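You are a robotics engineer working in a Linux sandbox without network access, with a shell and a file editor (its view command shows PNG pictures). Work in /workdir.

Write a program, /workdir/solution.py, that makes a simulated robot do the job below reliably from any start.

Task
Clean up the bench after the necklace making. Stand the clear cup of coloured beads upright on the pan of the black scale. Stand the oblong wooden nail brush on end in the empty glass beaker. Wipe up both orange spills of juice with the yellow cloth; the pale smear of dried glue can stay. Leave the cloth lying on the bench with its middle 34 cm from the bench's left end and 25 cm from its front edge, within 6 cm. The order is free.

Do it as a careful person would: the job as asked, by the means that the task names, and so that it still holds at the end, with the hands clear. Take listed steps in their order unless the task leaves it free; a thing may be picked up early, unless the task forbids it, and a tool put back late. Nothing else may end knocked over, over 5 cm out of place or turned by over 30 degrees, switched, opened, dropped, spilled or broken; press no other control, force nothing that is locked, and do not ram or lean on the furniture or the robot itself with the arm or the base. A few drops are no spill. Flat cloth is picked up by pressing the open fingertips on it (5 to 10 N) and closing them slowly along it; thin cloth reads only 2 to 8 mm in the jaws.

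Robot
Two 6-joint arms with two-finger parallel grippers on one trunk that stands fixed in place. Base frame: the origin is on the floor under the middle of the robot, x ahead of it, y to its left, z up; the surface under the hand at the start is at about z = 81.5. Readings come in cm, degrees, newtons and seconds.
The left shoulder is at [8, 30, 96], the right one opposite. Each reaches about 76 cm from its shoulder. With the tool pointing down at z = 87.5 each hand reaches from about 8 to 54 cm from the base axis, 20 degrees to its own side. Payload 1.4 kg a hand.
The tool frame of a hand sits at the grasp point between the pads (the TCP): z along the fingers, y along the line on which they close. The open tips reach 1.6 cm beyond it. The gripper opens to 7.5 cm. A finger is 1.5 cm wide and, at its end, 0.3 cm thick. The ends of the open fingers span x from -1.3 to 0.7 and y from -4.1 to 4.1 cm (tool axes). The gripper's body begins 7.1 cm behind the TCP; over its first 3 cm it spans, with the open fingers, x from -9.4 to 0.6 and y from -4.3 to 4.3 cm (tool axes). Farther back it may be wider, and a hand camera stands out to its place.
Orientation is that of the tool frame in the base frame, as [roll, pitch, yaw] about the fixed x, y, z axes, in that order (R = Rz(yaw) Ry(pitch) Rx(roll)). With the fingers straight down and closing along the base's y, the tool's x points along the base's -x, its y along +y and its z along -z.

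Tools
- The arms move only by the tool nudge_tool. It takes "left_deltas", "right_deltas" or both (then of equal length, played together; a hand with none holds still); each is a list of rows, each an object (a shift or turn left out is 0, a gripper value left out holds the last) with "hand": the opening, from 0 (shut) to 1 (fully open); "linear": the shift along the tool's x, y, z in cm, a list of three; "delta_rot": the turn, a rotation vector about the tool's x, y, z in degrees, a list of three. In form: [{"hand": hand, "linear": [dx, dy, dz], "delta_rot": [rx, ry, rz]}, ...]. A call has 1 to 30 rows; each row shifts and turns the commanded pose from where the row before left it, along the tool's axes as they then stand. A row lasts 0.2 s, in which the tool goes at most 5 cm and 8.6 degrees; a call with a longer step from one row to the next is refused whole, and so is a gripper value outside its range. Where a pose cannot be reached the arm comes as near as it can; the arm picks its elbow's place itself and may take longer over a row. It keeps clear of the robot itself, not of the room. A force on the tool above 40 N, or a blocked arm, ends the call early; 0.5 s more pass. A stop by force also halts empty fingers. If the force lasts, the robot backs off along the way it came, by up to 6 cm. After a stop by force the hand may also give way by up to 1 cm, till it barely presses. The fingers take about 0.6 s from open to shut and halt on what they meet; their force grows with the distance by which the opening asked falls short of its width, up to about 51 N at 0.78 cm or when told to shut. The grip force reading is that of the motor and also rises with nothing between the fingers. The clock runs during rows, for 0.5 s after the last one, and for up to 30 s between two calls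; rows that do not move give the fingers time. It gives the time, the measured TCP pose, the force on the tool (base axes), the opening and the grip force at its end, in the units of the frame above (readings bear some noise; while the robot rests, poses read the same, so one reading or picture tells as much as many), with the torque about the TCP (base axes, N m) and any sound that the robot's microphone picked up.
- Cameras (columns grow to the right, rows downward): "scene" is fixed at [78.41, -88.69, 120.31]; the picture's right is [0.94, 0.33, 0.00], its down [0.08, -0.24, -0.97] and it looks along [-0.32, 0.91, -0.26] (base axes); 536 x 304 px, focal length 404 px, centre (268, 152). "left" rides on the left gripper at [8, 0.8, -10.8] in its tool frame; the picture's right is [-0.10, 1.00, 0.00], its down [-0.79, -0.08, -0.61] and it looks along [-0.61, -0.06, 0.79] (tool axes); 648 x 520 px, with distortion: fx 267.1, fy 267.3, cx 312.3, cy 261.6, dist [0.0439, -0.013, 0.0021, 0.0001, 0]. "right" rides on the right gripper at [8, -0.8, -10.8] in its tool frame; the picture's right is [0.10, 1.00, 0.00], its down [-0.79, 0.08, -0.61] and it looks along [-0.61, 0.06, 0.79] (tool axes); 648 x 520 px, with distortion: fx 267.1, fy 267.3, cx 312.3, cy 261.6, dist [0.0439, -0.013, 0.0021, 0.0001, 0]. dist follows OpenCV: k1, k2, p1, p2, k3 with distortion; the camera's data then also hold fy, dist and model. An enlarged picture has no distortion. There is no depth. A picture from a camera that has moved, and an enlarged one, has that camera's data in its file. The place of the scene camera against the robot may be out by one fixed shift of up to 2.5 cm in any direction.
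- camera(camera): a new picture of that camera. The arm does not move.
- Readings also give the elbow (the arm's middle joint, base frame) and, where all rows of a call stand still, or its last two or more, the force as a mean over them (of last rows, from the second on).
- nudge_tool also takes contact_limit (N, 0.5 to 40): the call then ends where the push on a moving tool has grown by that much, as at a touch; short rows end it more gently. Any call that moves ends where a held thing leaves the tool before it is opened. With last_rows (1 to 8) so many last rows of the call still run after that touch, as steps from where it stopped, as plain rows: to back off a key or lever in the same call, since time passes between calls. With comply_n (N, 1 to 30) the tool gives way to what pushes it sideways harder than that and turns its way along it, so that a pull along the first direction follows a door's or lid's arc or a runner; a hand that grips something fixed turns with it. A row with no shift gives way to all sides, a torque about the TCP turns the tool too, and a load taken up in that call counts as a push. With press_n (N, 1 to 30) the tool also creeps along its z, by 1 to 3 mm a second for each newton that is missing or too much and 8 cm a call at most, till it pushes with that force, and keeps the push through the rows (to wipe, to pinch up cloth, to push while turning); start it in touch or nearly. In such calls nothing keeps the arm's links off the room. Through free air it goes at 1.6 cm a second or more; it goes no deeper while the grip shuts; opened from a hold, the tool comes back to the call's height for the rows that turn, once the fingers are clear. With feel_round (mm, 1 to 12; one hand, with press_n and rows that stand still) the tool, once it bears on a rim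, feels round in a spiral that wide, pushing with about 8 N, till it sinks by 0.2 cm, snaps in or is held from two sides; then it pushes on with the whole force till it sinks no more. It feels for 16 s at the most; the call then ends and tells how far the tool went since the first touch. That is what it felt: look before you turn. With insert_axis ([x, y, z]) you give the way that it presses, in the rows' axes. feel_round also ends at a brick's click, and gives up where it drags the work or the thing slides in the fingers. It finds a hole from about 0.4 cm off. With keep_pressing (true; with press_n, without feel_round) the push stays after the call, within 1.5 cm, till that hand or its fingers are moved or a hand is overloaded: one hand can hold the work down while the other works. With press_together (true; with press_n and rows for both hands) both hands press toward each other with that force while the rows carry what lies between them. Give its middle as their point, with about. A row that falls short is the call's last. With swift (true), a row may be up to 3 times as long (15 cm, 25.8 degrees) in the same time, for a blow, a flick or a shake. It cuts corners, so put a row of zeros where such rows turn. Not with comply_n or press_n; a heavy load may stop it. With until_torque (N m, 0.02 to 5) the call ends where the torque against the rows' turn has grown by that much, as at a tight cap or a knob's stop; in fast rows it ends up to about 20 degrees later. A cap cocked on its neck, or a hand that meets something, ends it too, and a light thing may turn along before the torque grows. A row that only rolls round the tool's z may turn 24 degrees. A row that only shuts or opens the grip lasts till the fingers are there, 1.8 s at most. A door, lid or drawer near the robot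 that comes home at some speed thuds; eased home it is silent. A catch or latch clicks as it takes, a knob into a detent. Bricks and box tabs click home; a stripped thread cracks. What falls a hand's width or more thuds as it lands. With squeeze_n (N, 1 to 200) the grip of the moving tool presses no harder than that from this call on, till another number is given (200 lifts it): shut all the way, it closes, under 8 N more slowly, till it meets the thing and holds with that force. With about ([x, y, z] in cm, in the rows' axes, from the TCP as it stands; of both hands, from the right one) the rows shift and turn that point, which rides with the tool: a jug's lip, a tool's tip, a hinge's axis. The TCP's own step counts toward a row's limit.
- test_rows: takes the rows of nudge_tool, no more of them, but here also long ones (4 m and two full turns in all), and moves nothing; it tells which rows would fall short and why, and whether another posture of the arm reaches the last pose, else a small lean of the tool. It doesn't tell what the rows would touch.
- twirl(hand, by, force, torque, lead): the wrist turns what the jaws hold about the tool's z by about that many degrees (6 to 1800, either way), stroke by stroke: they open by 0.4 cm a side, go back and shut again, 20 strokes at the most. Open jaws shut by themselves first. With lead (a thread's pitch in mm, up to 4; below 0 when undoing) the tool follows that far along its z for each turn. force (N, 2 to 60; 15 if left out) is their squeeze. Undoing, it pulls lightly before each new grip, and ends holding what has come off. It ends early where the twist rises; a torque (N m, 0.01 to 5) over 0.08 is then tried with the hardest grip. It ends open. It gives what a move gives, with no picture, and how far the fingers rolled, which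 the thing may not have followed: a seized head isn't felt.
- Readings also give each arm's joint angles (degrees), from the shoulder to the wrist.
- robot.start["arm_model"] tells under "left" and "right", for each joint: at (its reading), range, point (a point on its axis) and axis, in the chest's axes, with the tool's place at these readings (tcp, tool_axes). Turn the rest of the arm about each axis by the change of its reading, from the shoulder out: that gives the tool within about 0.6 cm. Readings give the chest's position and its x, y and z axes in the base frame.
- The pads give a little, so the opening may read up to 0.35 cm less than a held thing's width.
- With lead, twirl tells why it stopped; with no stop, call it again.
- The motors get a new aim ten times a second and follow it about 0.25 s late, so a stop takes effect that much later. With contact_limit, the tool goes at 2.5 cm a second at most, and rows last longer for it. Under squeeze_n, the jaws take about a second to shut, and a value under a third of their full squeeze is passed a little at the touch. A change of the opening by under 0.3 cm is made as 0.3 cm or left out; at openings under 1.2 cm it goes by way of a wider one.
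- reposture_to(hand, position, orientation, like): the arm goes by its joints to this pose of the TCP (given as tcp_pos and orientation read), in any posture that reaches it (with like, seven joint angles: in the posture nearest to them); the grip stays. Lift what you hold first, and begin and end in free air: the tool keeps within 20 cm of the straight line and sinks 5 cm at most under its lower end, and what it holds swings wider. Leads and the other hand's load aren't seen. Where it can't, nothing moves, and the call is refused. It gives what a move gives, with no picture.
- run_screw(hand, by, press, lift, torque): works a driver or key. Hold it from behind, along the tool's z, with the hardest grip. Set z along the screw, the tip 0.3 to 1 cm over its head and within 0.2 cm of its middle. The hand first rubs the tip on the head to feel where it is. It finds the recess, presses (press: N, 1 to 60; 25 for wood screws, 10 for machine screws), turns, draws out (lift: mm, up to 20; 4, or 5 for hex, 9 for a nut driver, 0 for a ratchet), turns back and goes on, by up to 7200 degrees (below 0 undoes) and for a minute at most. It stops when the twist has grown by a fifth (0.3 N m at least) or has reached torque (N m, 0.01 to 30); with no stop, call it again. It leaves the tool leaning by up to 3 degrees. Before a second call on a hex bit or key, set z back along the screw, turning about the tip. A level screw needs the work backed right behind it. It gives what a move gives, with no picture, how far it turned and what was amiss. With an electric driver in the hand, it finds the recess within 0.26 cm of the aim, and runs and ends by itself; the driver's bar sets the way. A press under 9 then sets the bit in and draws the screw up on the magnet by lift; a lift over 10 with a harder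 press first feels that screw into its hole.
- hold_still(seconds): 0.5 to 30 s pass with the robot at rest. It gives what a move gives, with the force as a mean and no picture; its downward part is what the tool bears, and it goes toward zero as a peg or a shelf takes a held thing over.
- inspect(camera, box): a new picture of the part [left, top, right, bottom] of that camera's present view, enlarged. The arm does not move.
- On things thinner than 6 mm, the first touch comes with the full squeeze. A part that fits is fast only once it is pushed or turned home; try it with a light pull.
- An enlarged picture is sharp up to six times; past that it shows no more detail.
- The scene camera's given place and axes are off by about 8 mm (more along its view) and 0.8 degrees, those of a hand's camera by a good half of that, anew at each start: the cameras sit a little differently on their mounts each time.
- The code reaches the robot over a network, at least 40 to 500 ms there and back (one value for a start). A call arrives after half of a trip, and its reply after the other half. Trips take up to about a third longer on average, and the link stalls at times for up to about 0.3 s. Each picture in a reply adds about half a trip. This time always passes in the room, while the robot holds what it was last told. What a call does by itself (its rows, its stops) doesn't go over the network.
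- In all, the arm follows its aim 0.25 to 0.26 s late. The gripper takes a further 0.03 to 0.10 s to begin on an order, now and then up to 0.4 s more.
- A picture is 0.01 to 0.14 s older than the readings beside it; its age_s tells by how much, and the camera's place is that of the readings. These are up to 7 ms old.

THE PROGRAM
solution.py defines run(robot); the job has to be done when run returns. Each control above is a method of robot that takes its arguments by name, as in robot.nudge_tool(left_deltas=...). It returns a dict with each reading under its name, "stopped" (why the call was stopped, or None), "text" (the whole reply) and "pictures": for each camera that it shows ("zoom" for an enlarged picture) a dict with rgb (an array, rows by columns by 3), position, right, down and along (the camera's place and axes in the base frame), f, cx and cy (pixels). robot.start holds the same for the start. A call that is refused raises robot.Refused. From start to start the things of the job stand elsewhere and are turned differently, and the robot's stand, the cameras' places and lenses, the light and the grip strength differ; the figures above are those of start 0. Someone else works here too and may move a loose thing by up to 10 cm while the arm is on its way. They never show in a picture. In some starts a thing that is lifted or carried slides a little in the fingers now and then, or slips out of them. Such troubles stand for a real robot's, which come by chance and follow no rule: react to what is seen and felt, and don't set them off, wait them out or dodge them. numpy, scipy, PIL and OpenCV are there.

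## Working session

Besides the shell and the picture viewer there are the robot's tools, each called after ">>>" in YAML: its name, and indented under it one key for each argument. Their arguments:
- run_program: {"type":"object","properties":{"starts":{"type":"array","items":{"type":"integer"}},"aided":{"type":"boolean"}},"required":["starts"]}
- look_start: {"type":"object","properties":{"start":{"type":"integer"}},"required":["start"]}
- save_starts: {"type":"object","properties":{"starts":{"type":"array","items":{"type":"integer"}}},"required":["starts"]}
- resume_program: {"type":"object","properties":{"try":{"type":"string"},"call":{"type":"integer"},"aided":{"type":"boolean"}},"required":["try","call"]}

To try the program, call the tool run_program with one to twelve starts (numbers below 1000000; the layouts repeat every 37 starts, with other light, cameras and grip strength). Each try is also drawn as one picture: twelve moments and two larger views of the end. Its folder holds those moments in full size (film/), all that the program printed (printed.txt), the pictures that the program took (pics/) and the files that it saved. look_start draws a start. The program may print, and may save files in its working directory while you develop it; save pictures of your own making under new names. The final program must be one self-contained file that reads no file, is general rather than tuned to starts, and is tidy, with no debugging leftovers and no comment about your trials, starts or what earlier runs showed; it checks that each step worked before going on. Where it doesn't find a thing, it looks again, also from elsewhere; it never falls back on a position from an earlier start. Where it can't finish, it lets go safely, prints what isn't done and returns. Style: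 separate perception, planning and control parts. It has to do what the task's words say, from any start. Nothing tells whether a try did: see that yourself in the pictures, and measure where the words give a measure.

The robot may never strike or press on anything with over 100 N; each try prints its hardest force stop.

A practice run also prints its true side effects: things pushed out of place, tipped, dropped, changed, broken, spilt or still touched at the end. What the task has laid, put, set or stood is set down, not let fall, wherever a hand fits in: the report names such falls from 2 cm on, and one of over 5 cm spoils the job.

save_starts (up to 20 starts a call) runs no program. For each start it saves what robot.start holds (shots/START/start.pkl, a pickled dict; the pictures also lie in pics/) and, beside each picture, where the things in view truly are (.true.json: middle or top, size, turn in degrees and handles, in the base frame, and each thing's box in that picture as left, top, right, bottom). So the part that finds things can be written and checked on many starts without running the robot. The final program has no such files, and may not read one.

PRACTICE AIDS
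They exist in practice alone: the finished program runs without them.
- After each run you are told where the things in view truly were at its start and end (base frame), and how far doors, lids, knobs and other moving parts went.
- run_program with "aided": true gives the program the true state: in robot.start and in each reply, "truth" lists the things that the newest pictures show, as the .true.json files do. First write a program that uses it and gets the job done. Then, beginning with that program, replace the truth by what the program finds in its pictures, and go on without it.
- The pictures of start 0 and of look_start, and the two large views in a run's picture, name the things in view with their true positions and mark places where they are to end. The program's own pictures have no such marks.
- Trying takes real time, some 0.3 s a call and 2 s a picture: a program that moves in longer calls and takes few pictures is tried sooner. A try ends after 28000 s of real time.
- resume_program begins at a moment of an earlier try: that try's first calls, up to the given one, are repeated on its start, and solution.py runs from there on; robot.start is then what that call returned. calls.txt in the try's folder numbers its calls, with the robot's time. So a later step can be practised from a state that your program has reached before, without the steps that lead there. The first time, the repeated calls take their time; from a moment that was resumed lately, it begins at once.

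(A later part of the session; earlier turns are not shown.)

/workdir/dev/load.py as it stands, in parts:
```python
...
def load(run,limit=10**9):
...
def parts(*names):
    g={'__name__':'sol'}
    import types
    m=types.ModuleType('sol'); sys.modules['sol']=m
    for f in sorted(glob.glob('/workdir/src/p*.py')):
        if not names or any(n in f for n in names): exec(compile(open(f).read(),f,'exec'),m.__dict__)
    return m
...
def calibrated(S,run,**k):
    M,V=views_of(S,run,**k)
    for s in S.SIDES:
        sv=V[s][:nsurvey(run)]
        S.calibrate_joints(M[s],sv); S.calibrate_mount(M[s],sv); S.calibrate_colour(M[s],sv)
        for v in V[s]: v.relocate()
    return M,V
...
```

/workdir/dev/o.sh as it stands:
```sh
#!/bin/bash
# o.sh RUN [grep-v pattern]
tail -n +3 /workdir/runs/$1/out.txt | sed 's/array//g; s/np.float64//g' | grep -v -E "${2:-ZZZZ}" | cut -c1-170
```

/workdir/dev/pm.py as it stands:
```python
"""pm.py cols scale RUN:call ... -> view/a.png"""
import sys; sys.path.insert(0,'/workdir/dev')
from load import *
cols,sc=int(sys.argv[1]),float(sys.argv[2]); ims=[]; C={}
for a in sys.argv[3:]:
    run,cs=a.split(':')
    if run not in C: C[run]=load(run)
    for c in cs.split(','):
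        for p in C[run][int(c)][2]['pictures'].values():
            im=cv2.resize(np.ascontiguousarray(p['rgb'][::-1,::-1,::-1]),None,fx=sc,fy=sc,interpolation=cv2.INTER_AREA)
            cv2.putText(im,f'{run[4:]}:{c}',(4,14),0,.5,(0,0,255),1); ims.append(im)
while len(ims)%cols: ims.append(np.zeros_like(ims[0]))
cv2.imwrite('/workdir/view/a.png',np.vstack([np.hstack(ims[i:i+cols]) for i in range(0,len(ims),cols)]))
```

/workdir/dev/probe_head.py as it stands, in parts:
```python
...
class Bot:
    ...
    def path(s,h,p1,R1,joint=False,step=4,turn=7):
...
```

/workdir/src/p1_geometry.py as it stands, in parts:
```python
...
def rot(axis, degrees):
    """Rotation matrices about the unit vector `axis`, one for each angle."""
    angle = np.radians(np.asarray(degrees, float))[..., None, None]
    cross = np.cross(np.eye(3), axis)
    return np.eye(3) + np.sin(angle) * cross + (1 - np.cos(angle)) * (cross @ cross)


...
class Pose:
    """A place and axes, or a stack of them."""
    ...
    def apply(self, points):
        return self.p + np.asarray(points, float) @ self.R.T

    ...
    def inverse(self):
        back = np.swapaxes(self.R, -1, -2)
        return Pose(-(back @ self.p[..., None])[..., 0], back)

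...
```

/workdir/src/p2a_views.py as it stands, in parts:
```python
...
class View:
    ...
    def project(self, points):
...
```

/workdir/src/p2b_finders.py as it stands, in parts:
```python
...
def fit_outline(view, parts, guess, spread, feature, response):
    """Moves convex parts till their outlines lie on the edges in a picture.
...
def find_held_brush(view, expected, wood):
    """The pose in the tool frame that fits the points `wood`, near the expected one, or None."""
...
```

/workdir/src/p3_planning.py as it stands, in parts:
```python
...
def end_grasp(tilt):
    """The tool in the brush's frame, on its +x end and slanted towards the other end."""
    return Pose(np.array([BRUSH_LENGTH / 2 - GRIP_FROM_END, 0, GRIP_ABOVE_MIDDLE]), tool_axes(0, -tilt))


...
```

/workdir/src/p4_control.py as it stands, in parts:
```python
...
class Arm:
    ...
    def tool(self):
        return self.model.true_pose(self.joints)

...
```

>>> run_program:
  starts: [32,4,27,1,22,10]

```text
start 32: the program ran to its end; ended at 187 s after 105 calls; force stops 0; side effects: none; picture: runs/016_start32/film.png
truly, at the start (base frame, cm): bead cup middle [39.1, -23.3, 85.8], turned 86.0 degrees; kitchen scale pan top [61.8, -38.0, 83.3], turned -90.0 degrees; nail brush middle [42.4, 11.8, 83.2], turned -37.0 degrees; lab beaker middle [31.6, -21.2, 86.2], turned -48.0 degrees; cleaning cloth middle [56.2, -9.2, 81.6], its own corners [[43.9, 3.4, 81.6], [43.5, -20.5, 81.7], [67.7, -21.2, 81.6], [68.1, 2.7, 81.6]], 100% lying open; long workbench top [56.0, -60.0, 81.5], turned -90.0 degrees; kitchen scale middle [60.0, -38.0, 82.4], turned -90.0 degrees; kitchen scale tare button middle [51.4, -43.5, 83.4], slid to -0.0 (shut 0.0, open 0.2); plywood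 offcut middle [52.0, -49.0, 81.8], turned -40.0 degrees; rubber stamp middle [53.0, 15.0, 85.4], turned -90.0 degrees; index card middle [32.0, 12.0, 81.6], turned -90.0 degrees; plywood offcut middle [73.0, -27.0, 81.8], turned -110.0 degrees; battery charger middle [66.0, -60.0, 82.9], turned -90.0 degrees; ink pad middle [70.0, 11.0, 82.3], turned -90.0 degrees; charger switch middle [69.5, -62.7, 84.6], turned to -12.0 degrees (shut -12.0, open 12.0)
truly, at the end (base frame, cm): bead cup middle [61.0, -38.2, 87.6], turned 51.0 degrees; kitchen scale pan top [61.8, -38.0, 83.3], turned -90.0 degrees; nail brush middle [32.2, -21.5, 86.6], turned -119.0 degrees; lab beaker middle [31.4, -21.2, 86.2], turned -47.0 degrees; cleaning cloth middle [56.2, -9.2, 81.6], its own corners [[43.9, 3.4, 81.6], [43.5, -20.5, 81.7], [67.7, -21.2, 81.6], [68.1, 2.7, 81.6]], 100% lying open; long workbench top [56.0, -60.0, 81.5], turned -90.0 degrees; kitchen scale tare button middle [51.4, -43.5, 83.4], slid to -0.0 (shut 0.0, open 0.2); plywood offcut middle [52.0, -49.0, 81.8], turned -40.0 degrees; kitchen scale middle [60.0, -38.0, 82.4], turned -90.0 degrees; index card middle [32.0, 12.0, 81.6], turned -90.0 degrees
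truly, parts that move: kitchen scale tare button slides from 0 (shut) to 2 (open) mm: -0 at the start, -0 to -0 on the way, -0 at the end; charger switch turns from -12 (shut) to 12 (open) degrees: -12 at the start, -12 to -12 on the way, -12 at the end; left spring contact slides from 0 (shut) to 4 (open) mm: -0 at the start, -0 to -0 on the way, -0 at the end; right spring contact slides from 0 (shut) to 4 (open) mm: -0 at the start, -0 to -0 on the way, -0 at the end; tester spring contact slides from 0 (shut) to 4 (open) mm: -0 at the start, -0 to -0 on the way, -0 at the end; test key slides from 0 (shut) to 2 (open) mm: -0 at the start, -0 to -0 on the way, -0 at the end

start 4: the program ran to its end; ended at 193 s after 121 calls; force stops 0; side effects: none; picture: runs/016_start4/film.png
truly, at the start (base frame, cm): bead cup middle [40.3, -17.8, 85.8], turned 155.0 degrees; kitchen scale pan top [61.8, -23.0, 83.3], turned -90.0 degrees; nail brush middle [47.2, 31.1, 83.2], turned -90.0 degrees; lab beaker middle [23.3, -12.3, 86.2], turned 15.0 degrees; cleaning cloth middle [56.2, 5.8, 81.6], its own corners [[43.9, 18.4, 81.6], [43.5, -5.5, 81.7], [67.7, -6.2, 81.6], [68.1, 17.7, 81.6]], 100% lying open; long workbench top [56.0, -45.0, 81.5], turned -90.0 degrees; index card middle [32.0, 27.0, 81.6], turned -90.0 degrees; kitchen scale tare button middle [51.4, -28.5, 83.4], slid to -0.0 (shut 0.0, open 0.2); rubber stamp middle [53.0, 30.0, 85.4], turned -90.0 degrees; plywood offcut middle [52.0, -34.0, 81.8], turned -40.0 degrees; kitchen scale middle [60.0, -23.0, 82.4], turned -90.0 degrees; ink pad middle [70.0, 26.0, 82.3], turned -90.0 degrees; battery charger middle [66.0, -45.0, 82.9], turned -90.0 degrees; charger switch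 middle [69.5, -47.7, 84.6], turned to -12.0 degrees (shut -12.0, open 12.0); battery tester middle [57.0, -60.0, 82.9], turned -98.0 degrees; test key middle [59.2, -60.3, 84.4], slid to -0.0 (shut 0.0, open 0.2)
truly, at the end (base frame, cm): bead cup middle [60.2, -21.9, 87.6], turned 118.0 degrees; kitchen scale pan top [61.8, -23.0, 83.3], turned -90.0 degrees; lab beaker middle [23.3, -12.4, 86.2], turned 15.0 degrees; cleaning cloth middle [56.2, 5.8, 81.6], its own corners [[43.9, 18.4, 81.6], [43.5, -5.5, 81.7], [67.7, -6.2, 81.6], [68.1, 17.7, 81.6]], 100% lying open; long workbench top [56.0, -45.0, 81.5], turned -90.0 degrees; index card middle [32.0, 27.0, 81.6], turned -90.0 degrees; plywood offcut middle [52.0, -34.0, 81.8], turned -40.0 degrees; battery tester middle [57.0, -60.0, 82.9], turned -98.0 degrees; kitchen scale tare button middle [51.4, -28.5, 83.4], slid to -0.0 (shut 0.0, open 0.2); rubber stamp middle [53.0, 30.0, 85.4], turned -90.0 degrees; test key middle [59.2, -60.3, 84.4], slid to -0.0 (shut 0.0, open 0.2); rechargeable battery middle [56.0, -70.2, 82.6], turned 0.0 degrees
truly, parts that move: kitchen scale tare button slides from 0 (shut) to 2 (open) mm: -0 at the start, -0 to -0 on the way, -0 at the end; charger switch turns from -12 (shut) to 12 (open) degrees: -12 at the start, -12 to -12 on the way, -12 at the end; test key slides from 0 (shut) to 2 (open) mm: -0 at the start, -0 to -0 on the way, -0 at the end; left spring contact slides from 0 (shut) to 4 (open) mm: -0 at the start, -0 to -0 on the way, -0 at the end; right spring contact slides from 0 (shut) to 4 (open) mm: -0 at the start, -0 to -0 on the way, -0 at the end; tester spring contact slides from 0 (shut) to 4 (open) mm: -0 at the start, -0 to -0 on the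 way, -0 at the end; tools drawer slides from 0 (shut) to 350 (open) mm: 0 at the start, 0 to 0 on the way, 0 at the end

start 27: the program ran to its end; ended at 212 s after 129 calls; force stops 0; side effects: none; picture: runs/016_start27/film.png
truly, at the start (base frame, cm): bead cup middle [36.2, -23.3, 85.8], turned 164.0 degrees; kitchen scale pan top [61.8, -23.0, 83.3], turned -90.0 degrees; nail brush middle [45.9, 26.6, 83.2], turned -54.0 degrees; lab beaker middle [27.4, -12.0, 86.2], turned 129.0 degrees; cleaning cloth middle [56.2, 5.8, 81.6], its own corners [[43.9, 18.4, 81.6], [43.5, -5.5, 81.7], [67.7, -6.2, 81.6], [68.1, 17.7, 81.6]], 100% lying open; long workbench top [56.0, -45.0, 81.5], turned -90.0 degrees; kitchen scale tare button middle [51.4, -28.5, 83.4], slid to -0.0 (shut 0.0, open 0.2); plywood offcut middle [52.0, -34.0, 81.8], turned -40.0 degrees; index card middle [32.0, 27.0, 81.6], turned -90.0 degrees; kitchen scale middle [60.0, -23.0, 82.4], turned -90.0 degrees; rubber stamp middle [53.0, 30.0, 85.4], turned -90.0 degrees; right spring contact middle [61.1, -46.8, 84.1], slid to -0.0 (shut 0.0, open 0.4); battery charger middle [66.0, -45.0, 82.9], turned -90.0 degrees; ink pad middle [70.0, 26.0, 82.3], turned -90.0 degrees; plywood offcut middle [73.0, -12.0, 81.8], turned -110.0 degrees; battery tester middle [57.0, -60.0, 82.9], turned -98.0 degrees
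truly, at the end (base frame, cm): bead cup middle [60.8, -22.6, 87.6], turned 132.0 degrees; kitchen scale pan top [61.8, -23.0, 83.3], turned -90.0 degrees; lab beaker middle [27.5, -12.6, 86.2], turned 128.0 degrees; cleaning cloth middle [56.2, 5.8, 81.6], its own corners [[43.9, 18.4, 81.6], [43.5, -5.5, 81.7], [67.7, -6.2, 81.6], [68.1, 17.7, 81.6]], 100% lying open; long workbench top [56.0, -45.0, 81.5], turned -90.0 degrees; index card middle [32.0, 27.0, 81.6], turned -90.0 degrees; plywood offcut middle [52.0, -34.0, 81.8], turned -40.0 degrees; battery tester middle [57.0, -60.0, 82.9], turned -98.0 degrees; rubber stamp middle [53.0, 30.0, 85.4], turned -90.0 degrees; kitchen scale tare button middle [51.4, -28.5, 83.4], slid to -0.0 (shut 0.0, open 0.2); test key middle [59.2, -60.3, 84.4], slid to -0.0 (shut 0.0, open 0.2); rechargeable battery middle [56.0, -70.2, 82.6], turned 0.0 degrees
truly, parts that move: kitchen scale tare button slides from 0 (shut) to 2 (open) mm: -0 at the start, -0 to -0 on the way, -0 at the end; right spring contact slides from 0 (shut) to 4 (open) mm: -0 at the start, -0 to -0 on the way, -0 at the end; test key slides from 0 (shut) to 2 (open) mm: -0 at the start, -0 to -0 on the way, -0 at the end; left spring contact slides from 0 (shut) to 4 (open) mm: -0 at the start, -0 to -0 on the way, -0 at the end; charger switch turns from -12 (shut) to 12 (open) degrees: -12 at the start, -12 to -12 on the way, -12 at the end; tester spring contact slides from 0 (shut) to 4 (open) mm: -0 at the start, -0 to -0 on the way, -0 at the end

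start 1: the program ran to its end; ended at 218 s after 130 calls; force stops 0; side effects: none; picture: runs/016_start1/film.png
truly, at the start (base frame, cm): bead cup middle [40.9, 15.2, 85.8], turned -125.0 degrees; kitchen scale pan top [61.8, 7.0, 83.3], turned -90.0 degrees; nail brush middle [45.9, 55.5, 83.2], turned 55.0 degrees; lab beaker middle [24.6, 16.5, 86.2], turned -31.0 degrees; cleaning cloth middle [56.2, 35.8, 81.6], its own corners [[43.9, 48.4, 81.6], [43.5, 24.5, 81.7], [67.7, 23.8, 81.6], [68.1, 47.7, 81.6]], 100% lying open; long workbench top [56.0, -15.0, 81.5], turned -90.0 degrees; tester spring contact middle [52.1, -29.3, 84.1], slid to -0.0 (shut 0.0, open 0.4); battery tester middle [57.0, -30.0, 82.9], turned -98.0 degrees; rechargeable battery middle [56.0, -44.2, 82.6], turned 0.0 degrees; battery tray middle [56.0, -44.0, 82.4], turned -90.0 degrees; rechargeable battery middle [56.0, -48.2, 82.6], turned 0.0 degrees; left spring contact middle [61.1, -13.2, 84.1], slid to -0.0 (shut 0.0, open 0.4); index card middle [32.0, 57.0, 81.6], turned -90.0 degrees; plywood offcut middle [52.0, -4.0, 81.8], turned -40.0 degrees; battery charger middle [66.0, -15.0, 82.9], turned -90.0 degrees; failed print middle [61.0, -53.0, 82.3], turned -90.0 degrees
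truly, at the end (base frame, cm): bead cup middle [61.1, 6.8, 87.6], turned -101.0 degrees; kitchen scale pan top [61.8, 7.0, 83.3], turned -90.0 degrees; nail brush middle [25.1, 16.1, 86.6], turned 103.0 degrees; lab beaker middle [24.7, 16.4, 86.2], turned -32.0 degrees; cleaning cloth middle [56.2, 35.8, 81.6], its own corners [[43.9, 48.4, 81.6], [43.5, 24.5, 81.7], [67.7, 23.8, 81.6], [68.1, 47.7, 81.6]], 100% lying open; long workbench top [56.0, -15.0, 81.5], turned -90.0 degrees; index card middle [32.0, 57.0, 81.6], turned -90.0 degrees; cross screwdriver middle [50.0, -63.0, 83.0], turned -84.0 degrees; rubber stamp middle [53.0, 60.0, 85.4], turned -90.0 degrees; battery tray middle [56.0, -44.0, 82.4], turned -90.0 degrees; tester spring contact middle [52.1, -29.3, 84.1], slid to -0.0 (shut 0.0, open 0.4)
truly, parts that move: tester spring contact slides from 0 (shut) to 4 (open) mm: -0 at the start, -0 to -0 on the way, -0 at the end; left spring contact slides from 0 (shut) to 4 (open) mm: -0 at the start, -0 to -0 on the way, -0 at the end; kitchen scale tare button slides from 0 (shut) to 2 (open) mm: -0 at the start, -0 to -0 on the way, -0 at the end; test key slides from 0 (shut) to 2 (open) mm: -0 at the start, -0 to -0 on the way, -0 at the end; right spring contact slides from 0 (shut) to 4 (open) mm: -0 at the start, -0 to -0 on the way, -0 at the end; charger switch turns from -12 (shut) to 12 (open) degrees: -12 at the start, -12 to -12 on the way, -12 at the end; tools drawer slides from 0 (shut) to 350 (open) mm: 0 at the start, 0 to 0 on the way, 0 at the end

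start 22: the program ran to its end; ended at 238 s after 120 calls; force stops 0; side effects: none; picture: runs/016_start22/film.png
truly, at the start (base frame, cm): bead cup middle [42.6, -17.6, 85.8], turned -96.0 degrees; kitchen scale pan top [61.8, -23.0, 83.3], turned -90.0 degrees; nail brush middle [46.1, 27.5, 83.2], turned 107.0 degrees; lab beaker middle [23.9, -17.1, 86.2], turned -133.0 degrees; cleaning cloth middle [56.2, 5.8, 81.6], its own corners [[43.9, 18.4, 81.6], [43.5, -5.5, 81.7], [67.7, -6.2, 81.6], [68.1, 17.7, 81.6]], 100% lying open; long workbench top [56.0, -45.0, 81.5], turned -90.0 degrees; index card middle [32.0, 27.0, 81.6], turned -90.0 degrees; kitchen scale tare button middle [51.4, -28.5, 83.4], slid to -0.0 (shut 0.0, open 0.2); rubber stamp middle [53.0, 30.0, 85.4], turned -90.0 degrees; plywood offcut middle [52.0, -34.0, 81.8], turned -40.0 degrees; kitchen scale middle [60.0, -23.0, 82.4], turned -90.0 degrees; ink pad middle [70.0, 26.0, 82.3], turned -90.0 degrees; battery charger middle [66.0, -45.0, 82.9], turned -90.0 degrees; battery tester middle [57.0, -60.0, 82.9], turned -98.0 degrees; test key middle [59.2, -60.3, 84.4], slid to -0.0 (shut 0.0, open 0.2); plywood offcut middle [73.0, -12.0, 81.8], turned -110.0 degrees
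truly, at the end (base frame, cm): bead cup middle [60.0, -22.4, 87.6], turned -128.0 degrees; kitchen scale pan top [61.8, -23.0, 83.3], turned -90.0 degrees; nail brush middle [24.5, -17.0, 86.6], turned -77.0 degrees; lab beaker middle [24.1, -16.3, 86.2], turned -134.0 degrees; cleaning cloth middle [56.2, 5.8, 81.6], its own corners [[43.9, 18.4, 81.6], [43.5, -5.5, 81.7], [67.7, -6.2, 81.6], [68.1, 17.7, 81.6]], 100% lying open; long workbench top [56.0, -45.0, 81.5], turned -90.0 degrees; index card middle [32.0, 27.0, 81.6], turned -90.0 degrees; tester spring contact middle [52.1, -59.3, 84.1], slid to -0.0 (shut 0.0, open 0.4); plywood offcut middle [52.0, -34.0, 81.8], turned -40.0 degrees; battery tester middle [57.0, -60.0, 82.9], turned -98.0 degrees; rubber stamp middle [53.0, 30.0, 85.4], turned -90.0 degrees; test key middle [59.2, -60.3, 84.4], slid to -0.0 (shut 0.0, open 0.2); kitchen scale tare button middle [51.4, -28.5, 83.4], slid to -0.0 (shut 0.0, open 0.2); rechargeable battery middle [56.0, -70.2, 82.6], turned 0.0 degrees
truly, parts that move: kitchen scale tare button slides from 0 (shut) to 2 (open) mm: -0 at the start, -0 to -0 on the way, -0 at the end; test key slides from 0 (shut) to 2 (open) mm: -0 at the start, -0 to -0 on the way, -0 at the end; right spring contact slides from 0 (shut) to 4 (open) mm: -0 at the start, -0 to -0 on the way, -0 at the end; left spring contact slides from 0 (shut) to 4 (open) mm: -0 at the start, -0 to -0 on the way, -0 at the end; charger switch turns from -12 (shut) to 12 (open) degrees: -12 at the start, -12 to -12 on the way, -12 at the end; tester spring contact slides from 0 (shut) to 4 (open) mm: -0 at the start, -0 to -0 on the way, -0 at the end

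start 10: the program ran to its end; ended at 496 s after 312 calls; force stops 0; side effects: none; picture: runs/016_start10/film.png
truly, at the start (base frame, cm): bead cup middle [36.0, -39.2, 85.8], turned -159.0 degrees; kitchen scale pan top [61.8, -38.0, 83.3], turned -90.0 degrees; nail brush middle [43.7, 8.1, 83.2], turned -40.0 degrees; lab beaker middle [23.6, -21.3, 86.2], turned -75.0 degrees; cleaning cloth middle [56.2, -9.2, 81.6], its own corners [[43.9, 3.4, 81.6], [43.5, -20.5, 81.7], [67.7, -21.2, 81.6], [68.1, 2.7, 81.6]], 100% lying open; long workbench top [56.0, -60.0, 81.5], turned -90.0 degrees; kitchen scale tare button middle [51.4, -43.5, 83.4], slid to -0.0 (shut 0.0, open 0.2); rubber stamp middle [53.0, 15.0, 85.4], turned -90.0 degrees; index card middle [32.0, 12.0, 81.6], turned -90.0 degrees; kitchen scale middle [60.0, -38.0, 82.4], turned -90.0 degrees; plywood offcut middle [52.0, -49.0, 81.8], turned -40.0 degrees; plywood offcut middle [73.0, -27.0, 81.8], turned -110.0 degrees; ink pad middle [70.0, 11.0, 82.3], turned -90.0 degrees; left spring contact middle [61.1, -58.2, 84.1], slid to -0.0 (shut 0.0, open 0.4); right spring contact middle [61.1, -61.8, 84.1], slid to -0.0 (shut 0.0, open 0.4); tools drawer middle [36.2, -7.0, 55.4], slid to 0.0 (shut 0.0, open 35.0)
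truly, at the end (base frame, cm): bead cup middle [61.0, -37.5, 87.6], turned 179.0 degrees; kitchen scale pan top [61.8, -38.0, 83.3], turned -90.0 degrees; nail brush middle [23.9, -21.7, 86.5], turned -77.0 degrees; lab beaker middle [23.6, -21.2, 86.2], turned -76.0 degrees; cleaning cloth middle [56.2, -9.2, 81.6], its own corners [[43.9, 3.4, 81.6], [43.5, -20.5, 81.7], [67.7, -21.2, 81.6], [68.1, 2.7, 81.6]], 100% lying open; long workbench top [56.0, -60.0, 81.5], turned -90.0 degrees; kitchen scale tare button middle [51.4, -43.5, 83.4], slid to -0.0 (shut 0.0, open 0.2); plywood offcut middle [52.0, -49.0, 81.8], turned -40.0 degrees; left spring contact middle [61.1, -58.2, 84.1], slid to -0.0 (shut 0.0, open 0.4); index card middle [32.0, 12.0, 81.6], turned -90.0 degrees
truly, parts that move: kitchen scale tare button slides from 0 (shut) to 2 (open) mm: -0 at the start, -0 to -0 on the way, -0 at the end; left spring contact slides from 0 (shut) to 4 (open) mm: -0 at the start, -0 to -0 on the way, -0 at the end; right spring contact slides from 0 (shut) to 4 (open) mm: -0 at the start, -0 to -0 on the way, -0 at the end; tools drawer slides from 0 (shut) to 350 (open) mm: 0 at the start, 0 to 0 on the way, 0 at the end; charger switch turns from -12 (shut) to 12 (open) degrees: -12 at the start, -12 to -12 on the way, -12 at the end; tester spring contact slides from 0 (shut) to 4 (open) mm: -0 at the start, -0 to -0 on the way, -0 at the end; test key slides from 0 (shut) to 2 (open) mm: -0 at the start, -0 to -0 on the way, -0 at the end
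```

```bash
cd /workdir; python dev/sum.py 016; python dev/survtest.py $(cd runs; ls -d 016_*); grep -h puddles runs/016_*/out.txt | sed 's/array//g; s/[][()]//g' | cut -c1-150
```

```text
016_start32 wood 0.32; cg 0.44 17.6; dn F3.1; 
   !60 Planning anew: the brush has moved.
     dn F5.3; rim 0.91; bz 88.03; wood 0.99; 
   !105 Looking again: the right hand cannot rise.
   !105 Looking again: the right hand cannot rise.
   !105 Looking again: the right hand cannot rise.
     END 187s real 305 cpu 19
016_start4 wood 0.02; cg 0.48 17.3; dn F4.5; rim 0.80; bz 88.09; wood 0.99; wood 0.99; END 193s real 312 cpu 16
016_start27 wood 0.01; cg 0.43 17.5; dn F2.8; dn F5.0; rim 1.0; 
   !89 Looking again: the left arm stopped: stopped in row 7 left hand: the held thing left the tool; the commanded p
     wood 0.99; END 212s real 337 cpu 20
016_start22 wood 0.01; cg 0.48 19.3; dn F0.5; rim 0.64; bz 89.58; wood 0.99; wood 0.99; END 238s real 365 cpu 17
016_start1 wood 0.05; cg 0.53 19.6; dn F3.4; dn F1.9; rim 1.0; bz 87.79; wood 0.99; wood 0.99; END 218s real 358 cpu 23
016_start10 wood 0.01; cg 0.46 19.1; dn F2.6; dn F2.0; 
   !82 beaker not seen 1
   !82 Looking again: the beaker is out of sight.
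     dn F0.8; wood 0.00; 
   !143 beaker not seen 1
   !143 Looking again: the beaker is out of sight.
     dn F1.9; wood 0.00; 
   !205 beaker not seen 1
   !205 Looking again: the beaker is out of sight.
     dn F1.2; wood 0.01; rim 0.83; bz 88.75; wood 0.99; wood 0.99; END 496s real 761 cpu 44
016_start1    corner 1.0 scale 0.5 cup 0.9 beaker 0.9 brush 0.9 stamp 1.0 cloth 1.0 spills 0.8 36
016_start10   corner 0.4 scale 1.1 cup 0.5 beaker 0.5 brush 0.7 stamp 0.4 cloth 0.2 spills 0.4 38
016_start22   corner 0.3 scale 0.7 cup 0.2 beaker 0.1 brush 0.2 stamp 0.5 cloth 0.2 spills 0.2 37
016_start27   corner 0.3 scale 0.6 cup 0.2 beaker 0.6 brush 0.4 stamp 0.4 cloth 0.4 spills 0.1 36
016_start32   corner 0.4 scale 0.5 cup 0.2 beaker 0.1 brush 0.4 stamp 0.2 cloth 0.4 spills 0.3 39
016_start4    corner 0.3 scale 0.5 cup 0.1 beaker 0.4 brush 0.1 stamp 0.1 cloth 0.3 spills 0.5 35
36 50s puddles 34.12, 32.41, 18, 0.112, 33.84, 45.84, 18, 0.112,  50.  , -55.55, 12, -0.009
36 46s puddles 34.32,  0.19, 20, 0.137,  34.21, -13.17, 18, 0.123
37 66s puddles 34.19, 14.99, 19, 0.131, 34.34,  1.93, 19, 0.12
36 49s puddles 34.07, 14.78, 18, 0.103, 34.23,  1.77, 17, 0.094
36 49s puddles 34.11,  0.38, 19, 0.124,  34.11, -12.67, 20, 0.092
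36 51s puddles 34.07, 14.91, 19, 0.098, 34.17,  2.01, 16, 0.097
```

```bash
cd /workdir; dev/o.sh 016_start27 ' 16$|puddles' | sed -n '14,26p'; dev/o.sh 016_start22 ' 16$|puddles' | sed -n '12,24p'; python - <<'EOF'
import sys; sys.path.insert(0,'/workdir/dev')
from load import *
for run,a,b in (('016_start27',80,92),('016_start22',66,84)):
    L=load(run,b+1)
    for i in range(a,b+1):
        n,k,r=L[i]
        print(run[4:],i,n[:5],len(k.get('left_deltas',[])),r.get('left_tcp_pos'),r.get('left_wrist_force'),r.get('left_gripper_width'),(r.get('stopped') or '')[:30], [x for x in r if 'sound' in x])
EOF
```

```text
[70 125s] brush [46.07 26.55 83.2 ] 1
[73 129s] brush [46.   26.63 83.2 ] 1
[75 133s] brush grip 3.51 53.5
[77 136s] held brush 3.39 (([1.67, 0.06, 4.1 ]), ([ -0.17, -12.84,  -0.11]))
[77 136s] insertion -64 0.0 1.5
[80 146s] held brush 3.39 (([1.63, 0.07, 4.37]), ([-0.13,  1.02,  0.33]))
[80 146s] beaker [ 26.74 -12.48  91.95] 1
[83 149s] held brush 3.39 (([1.55, 0.04, 4.43]), ([-0.03,  0.62, -0.47]))
[83 149s] rim share 1.0 42
[89 157s] Looking again: the left arm stopped: stopped in row 7 (left hand): the held thing left the tool; the commanded pose is now the measured one.
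[129 212s] wood in beaker 0.9997814
[129 212s] survey: in beaker True brush None stamp [53.4 29.8 81.5]
[129 212s] real 337 cpu 20
[64 132s] held brush 3.52 (([ 2.84, -0.05,  2.04]), ([-0.19, -7.35,  1.35]))
[64 132s] insertion -84 0.0 1.5
[67 143s] held brush 3.52 (([ 2.88, -0.05,  2.14]), ([-0.04,  2.06, -0.02]))
[67 143s] beaker [ 24.37 -17.24  91.74] 1
[71 149s] held brush 3.52 (([ 3.2 , -0.07,  1.47]), ([ -0.41, -12.87,   0.03]))
[71 149s] rim share 0.64688224 32
[79 164s] brush down [ 0.27 -0.23  0.97] [ 24.58 -16.77  89.58]
[82 169s] wood in beaker 0.9995741
[120 238s] wood in beaker 0.9997794
[120 238s] survey: in beaker True brush None stamp [53.5 30.1 81.5]
[120 238s] real 365 cpu 17
start27 80 camer 0 None None None  []
start27 81 nudge 6 [26.73, -10.0, 103.34] [2.3, -5.6, 2.2] 3.39  []
start27 82 nudge 3 [26.4, -9.94, 102.94] [2.8, -3.1, 2.6] 3.39  []
start27 83 camer 0 None None None  []
start27 84 nudge 6 [26.4, -9.98, 99.84] [2.1, -1.4, 1.8] 3.39  []
start27 85 nudge 3 [26.48, -9.91, 98.68] [-1.2, 1.2, -0.3] 3.39  []
start27 86 camer 0 None None None  []
start27 87 nudge 7 [26.43, -10.0, 94.57] [0.8, 0.0, 2.4] 3.39  []
start27 88 camer 0 None None None  []
start27 89 nudge 7 [26.61, -10.16, 93.43] [0.1, -0.1, 3.4] 0.0 stopped in row 7 (left hand):  []
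start27 90 nudge 3 [26.56, -10.18, 93.46] [-0.1, 0.1, -0.5] 2.99  []
start27 91 nudge 8 [26.65, -10.17, 101.7] [-0.2, 0.5, -3.1] 2.99  []
start27 92 nudge 3 [26.67, -10.13, 101.77] [0.0, -0.7, -2.1] 7.45  []
start22 66 nudge 7 [30.4, -14.51, 100.79] [3.1, -5.1, 1.7] 3.52  []
start22 67 camer 0 None None None  []
start22 68 nudge 6 [24.77, -15.98, 102.36] [5.5, -5.7, 1.3] 3.52  []
start22 69 nudge 3 [24.59, -16.02, 101.79] [3.4, -3.2, 1.0] 3.52  []
start22 70 nudge 3 [24.54, -15.98, 101.52] [3.0, -2.6, 1.8] 3.52  []
start22 71 camer 0 None None None  []
start22 72 nudge 7 [24.32, -15.2, 97.66] [1.0, -4.3, 0.6] 3.52  []
start22 73 nudge 3 [24.42, -14.93, 97.48] [0.2, -1.4, -0.8] 3.52  []
start22 74 camer 0 None None None  []
start22 75 nudge 7 [24.29, -15.18, 93.47] [-0.2, 0.0, 0.7] 3.52  []
start22 76 nudge 3 [24.13, -15.36, 92.36] [-2.1, 4.5, -1.0] 3.52  []
start22 77 nudge 3 [24.43, -15.72, 92.87] [-1.8, 2.7, -1.1] 3.52  []
start22 78 camer 0 None None None  []
start22 79 nudge 6 [24.69, -16.26, 92.5] [-0.5, 0.5, 1.2] 3.52  []
start22 80 nudge 3 [24.84, -16.5, 92.63] [0.1, -0.1, 1.5] 4.32  []
start22 81 nudge 14 [23.79, -9.64, 100.49] [3.0, -2.6, -1.0] 4.32  []
start22 82 camer 0 None None None  []
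start22 83 nudge 3 [23.82, -9.63, 100.54] [0.4, -0.5, -1.8] 7.49  []
start22 84 nudge 24 [21.5, 51.13, 102.26] [0.4, -0.9, 0.3] 7.49  []
```

```bash
cd /workdir; python dev/pm.py 4 0.55 016_start27:77,83,86,88 016_start22:67,71,74,78 016_start10:82,143,205 016_start22:82
```

```text
(no output)
```

View /workdir/view/a.png

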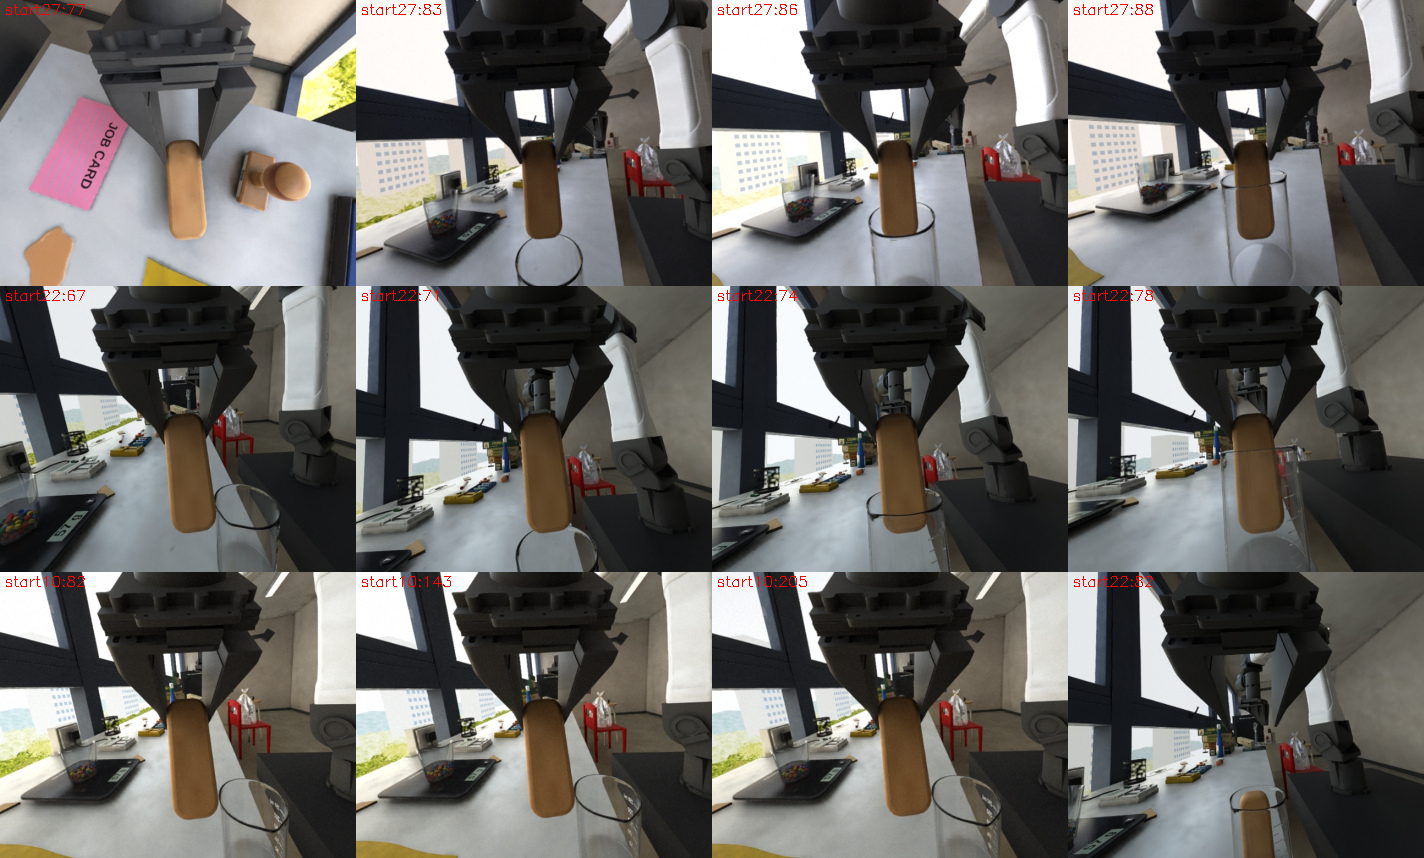

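```bash
cd /workdir; cat > dev/dbg6.py <<'EOF'
import sys,warnings; sys.path.insert(0,'/workdir/dev'); warnings.simplefilter('ignore')
from load import *
S=parts(); S.print=lambda *a:None
R=S.Rotation
M,V=calibrated(S,'016_start22',limit=90); ims=[]
exp=S.end_grasp(25.).inverse()
for v in V['left']:
    if v.call in (64,67,71):
        def held(values): return S.Pose(exp.p + values[:3], R.from_rotvec(values[3:], degrees=True).as_matrix() @ exp.R)
        im=v.rgb[...,::-1].copy()
        for k,(swing,slide) in enumerate([(a,b) for a in (0,-12,12) for b in (0,1)]):
            r=S.fit_outline(v, lambda x: [v.tool.apply(held(x).apply(S.BRUSH_WOOD))],np.append(S.rot(S.Y, swing) @ exp.p - exp.p + slide * exp.R[:, 0],swing * S.Y),np.array([0.5, 0.1, 0.5, 0.7, 5.0, 0.7]), S.is_orange, S.falling_edge)
            h=held(r[0]); print(v.call,swing,slide,h.p,round(float(np.degrees(np.arctan2(-h.R[2,0],-h.R[0,0]))),1),np.round(r[1:],2),'tcp in brush',h.inverse().p)
            if k in(0,2): cv2.polylines(im,[(cv2.convexHull(v.project(v.tool.apply(h.apply(S.BRUSH_WOOD))).astype(np.float32))*8).astype(np.int32)],True,(0,255*(k==0),255*(k==2)),1,cv2.LINE_AA,3)
        ims.append(cv2.resize(im[::-1,::-1][200:480,240:440],None,fx=2.2,fy=2.2,interpolation=cv2.INTER_CUBIC))
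        if v.call!=71: exp=S.find_held_brush(v,exp,S.BRUSH_WOOD)
cv2.imwrite('/workdir/view/a.png',np.hstack(ims))
M,V=calibrated(S,'016_start10',limit=90); v=[v for v in V['left'] if v.call==82][0]
b=np.array([23.6,-21.3,91.8]); print(S.fit_outline(v,lambda x:[x+S.BEAKER_RIM],b,np.array([1,1,.25]),S.log_value,S.dark_line))
EOF
python dev/dbg6.py
```

```text
64 0 0 [ 2.84 -0.05  2.04] 32.3 [0.97 0.72] tcp in brush [ 3.49 -0.03  0.2 ]
64 0 1 [ 2.82 -0.05  2.06] 31.6 [0.98 0.72] tcp in brush [ 3.48 -0.03  0.28]
64 -12 0 [ 2.86 -0.05  2.01] 33.6 [0.95 0.74] tcp in brush [ 3.5  -0.03  0.09]
64 -12 1 [ 2.87 -0.05  2.  ] 34.0 [0.98 0.74] tcp in brush [ 3.5  -0.03  0.06]
64 12 0 [ 2.77 -0.06  2.13] 26.0 [0.88 0.75] tcp in brush [ 3.42 -0.01  0.7 ]
64 12 1 [ 2.77 -0.06  2.12] 25.6 [0.9  0.75] tcp in brush [3.41 0.01 0.72]
67 0 0 [ 2.88 -0.05  2.14] 30.3 [0.93 0.75] tcp in brush [ 3.56 -0.04  0.39]
67 0 1 [ 2.87 -0.05  2.14] 30.3 [0.93 0.75] tcp in brush [ 3.56 -0.04  0.4 ]
67 -12 0 [ 2.88 -0.05  2.14] 31.0 [0.97 0.75] tcp in brush [ 3.57 -0.04  0.35]
67 -12 1 [ 2.87 -0.05  2.13] 31.0 [0.95 0.75] tcp in brush [ 3.56 -0.04  0.35]
67 12 0 [ 2.83 -0.05  2.2 ] 26.9 [0.92 0.75] tcp in brush [ 3.52 -0.03  0.68]
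67 12 1 [ 2.81 -0.05  2.22] 24.6 [0.92 0.75] tcp in brush [ 3.48 -0.03  0.85]
71 0 0 [ 3.2  -0.07  1.47] 43.2 [0.81 0.76] tcp in brush [ 3.34 -0.01 -1.12]
71 0 1 [ 3.2  -0.07  1.44] 43.0 [0.84 0.75] tcp in brush [ 3.32 -0.01 -1.13]
71 -12 0 [ 3.2  -0.07  1.46] 43.4 [0.84 0.76] tcp in brush [ 3.33  0.   -1.13]
71 -12 1 [ 3.18 -0.07  1.49] 42.5 [0.83 0.76] tcp in brush [ 3.35 -0.01 -1.05]
71 12 0 [ 2.79 -0.05  2.01] 14.5 [0.75 0.74] tcp in brush [ 3.21 -0.05  1.25]
71 12 1 [ 2.79 -0.04  1.99] 14.1 [0.75 0.74] tcp in brush [ 3.2  -0.06  1.25]
(array([ 24.2 , -21.22,  91.89]), np.float32(0.50973314), 1.0)
```

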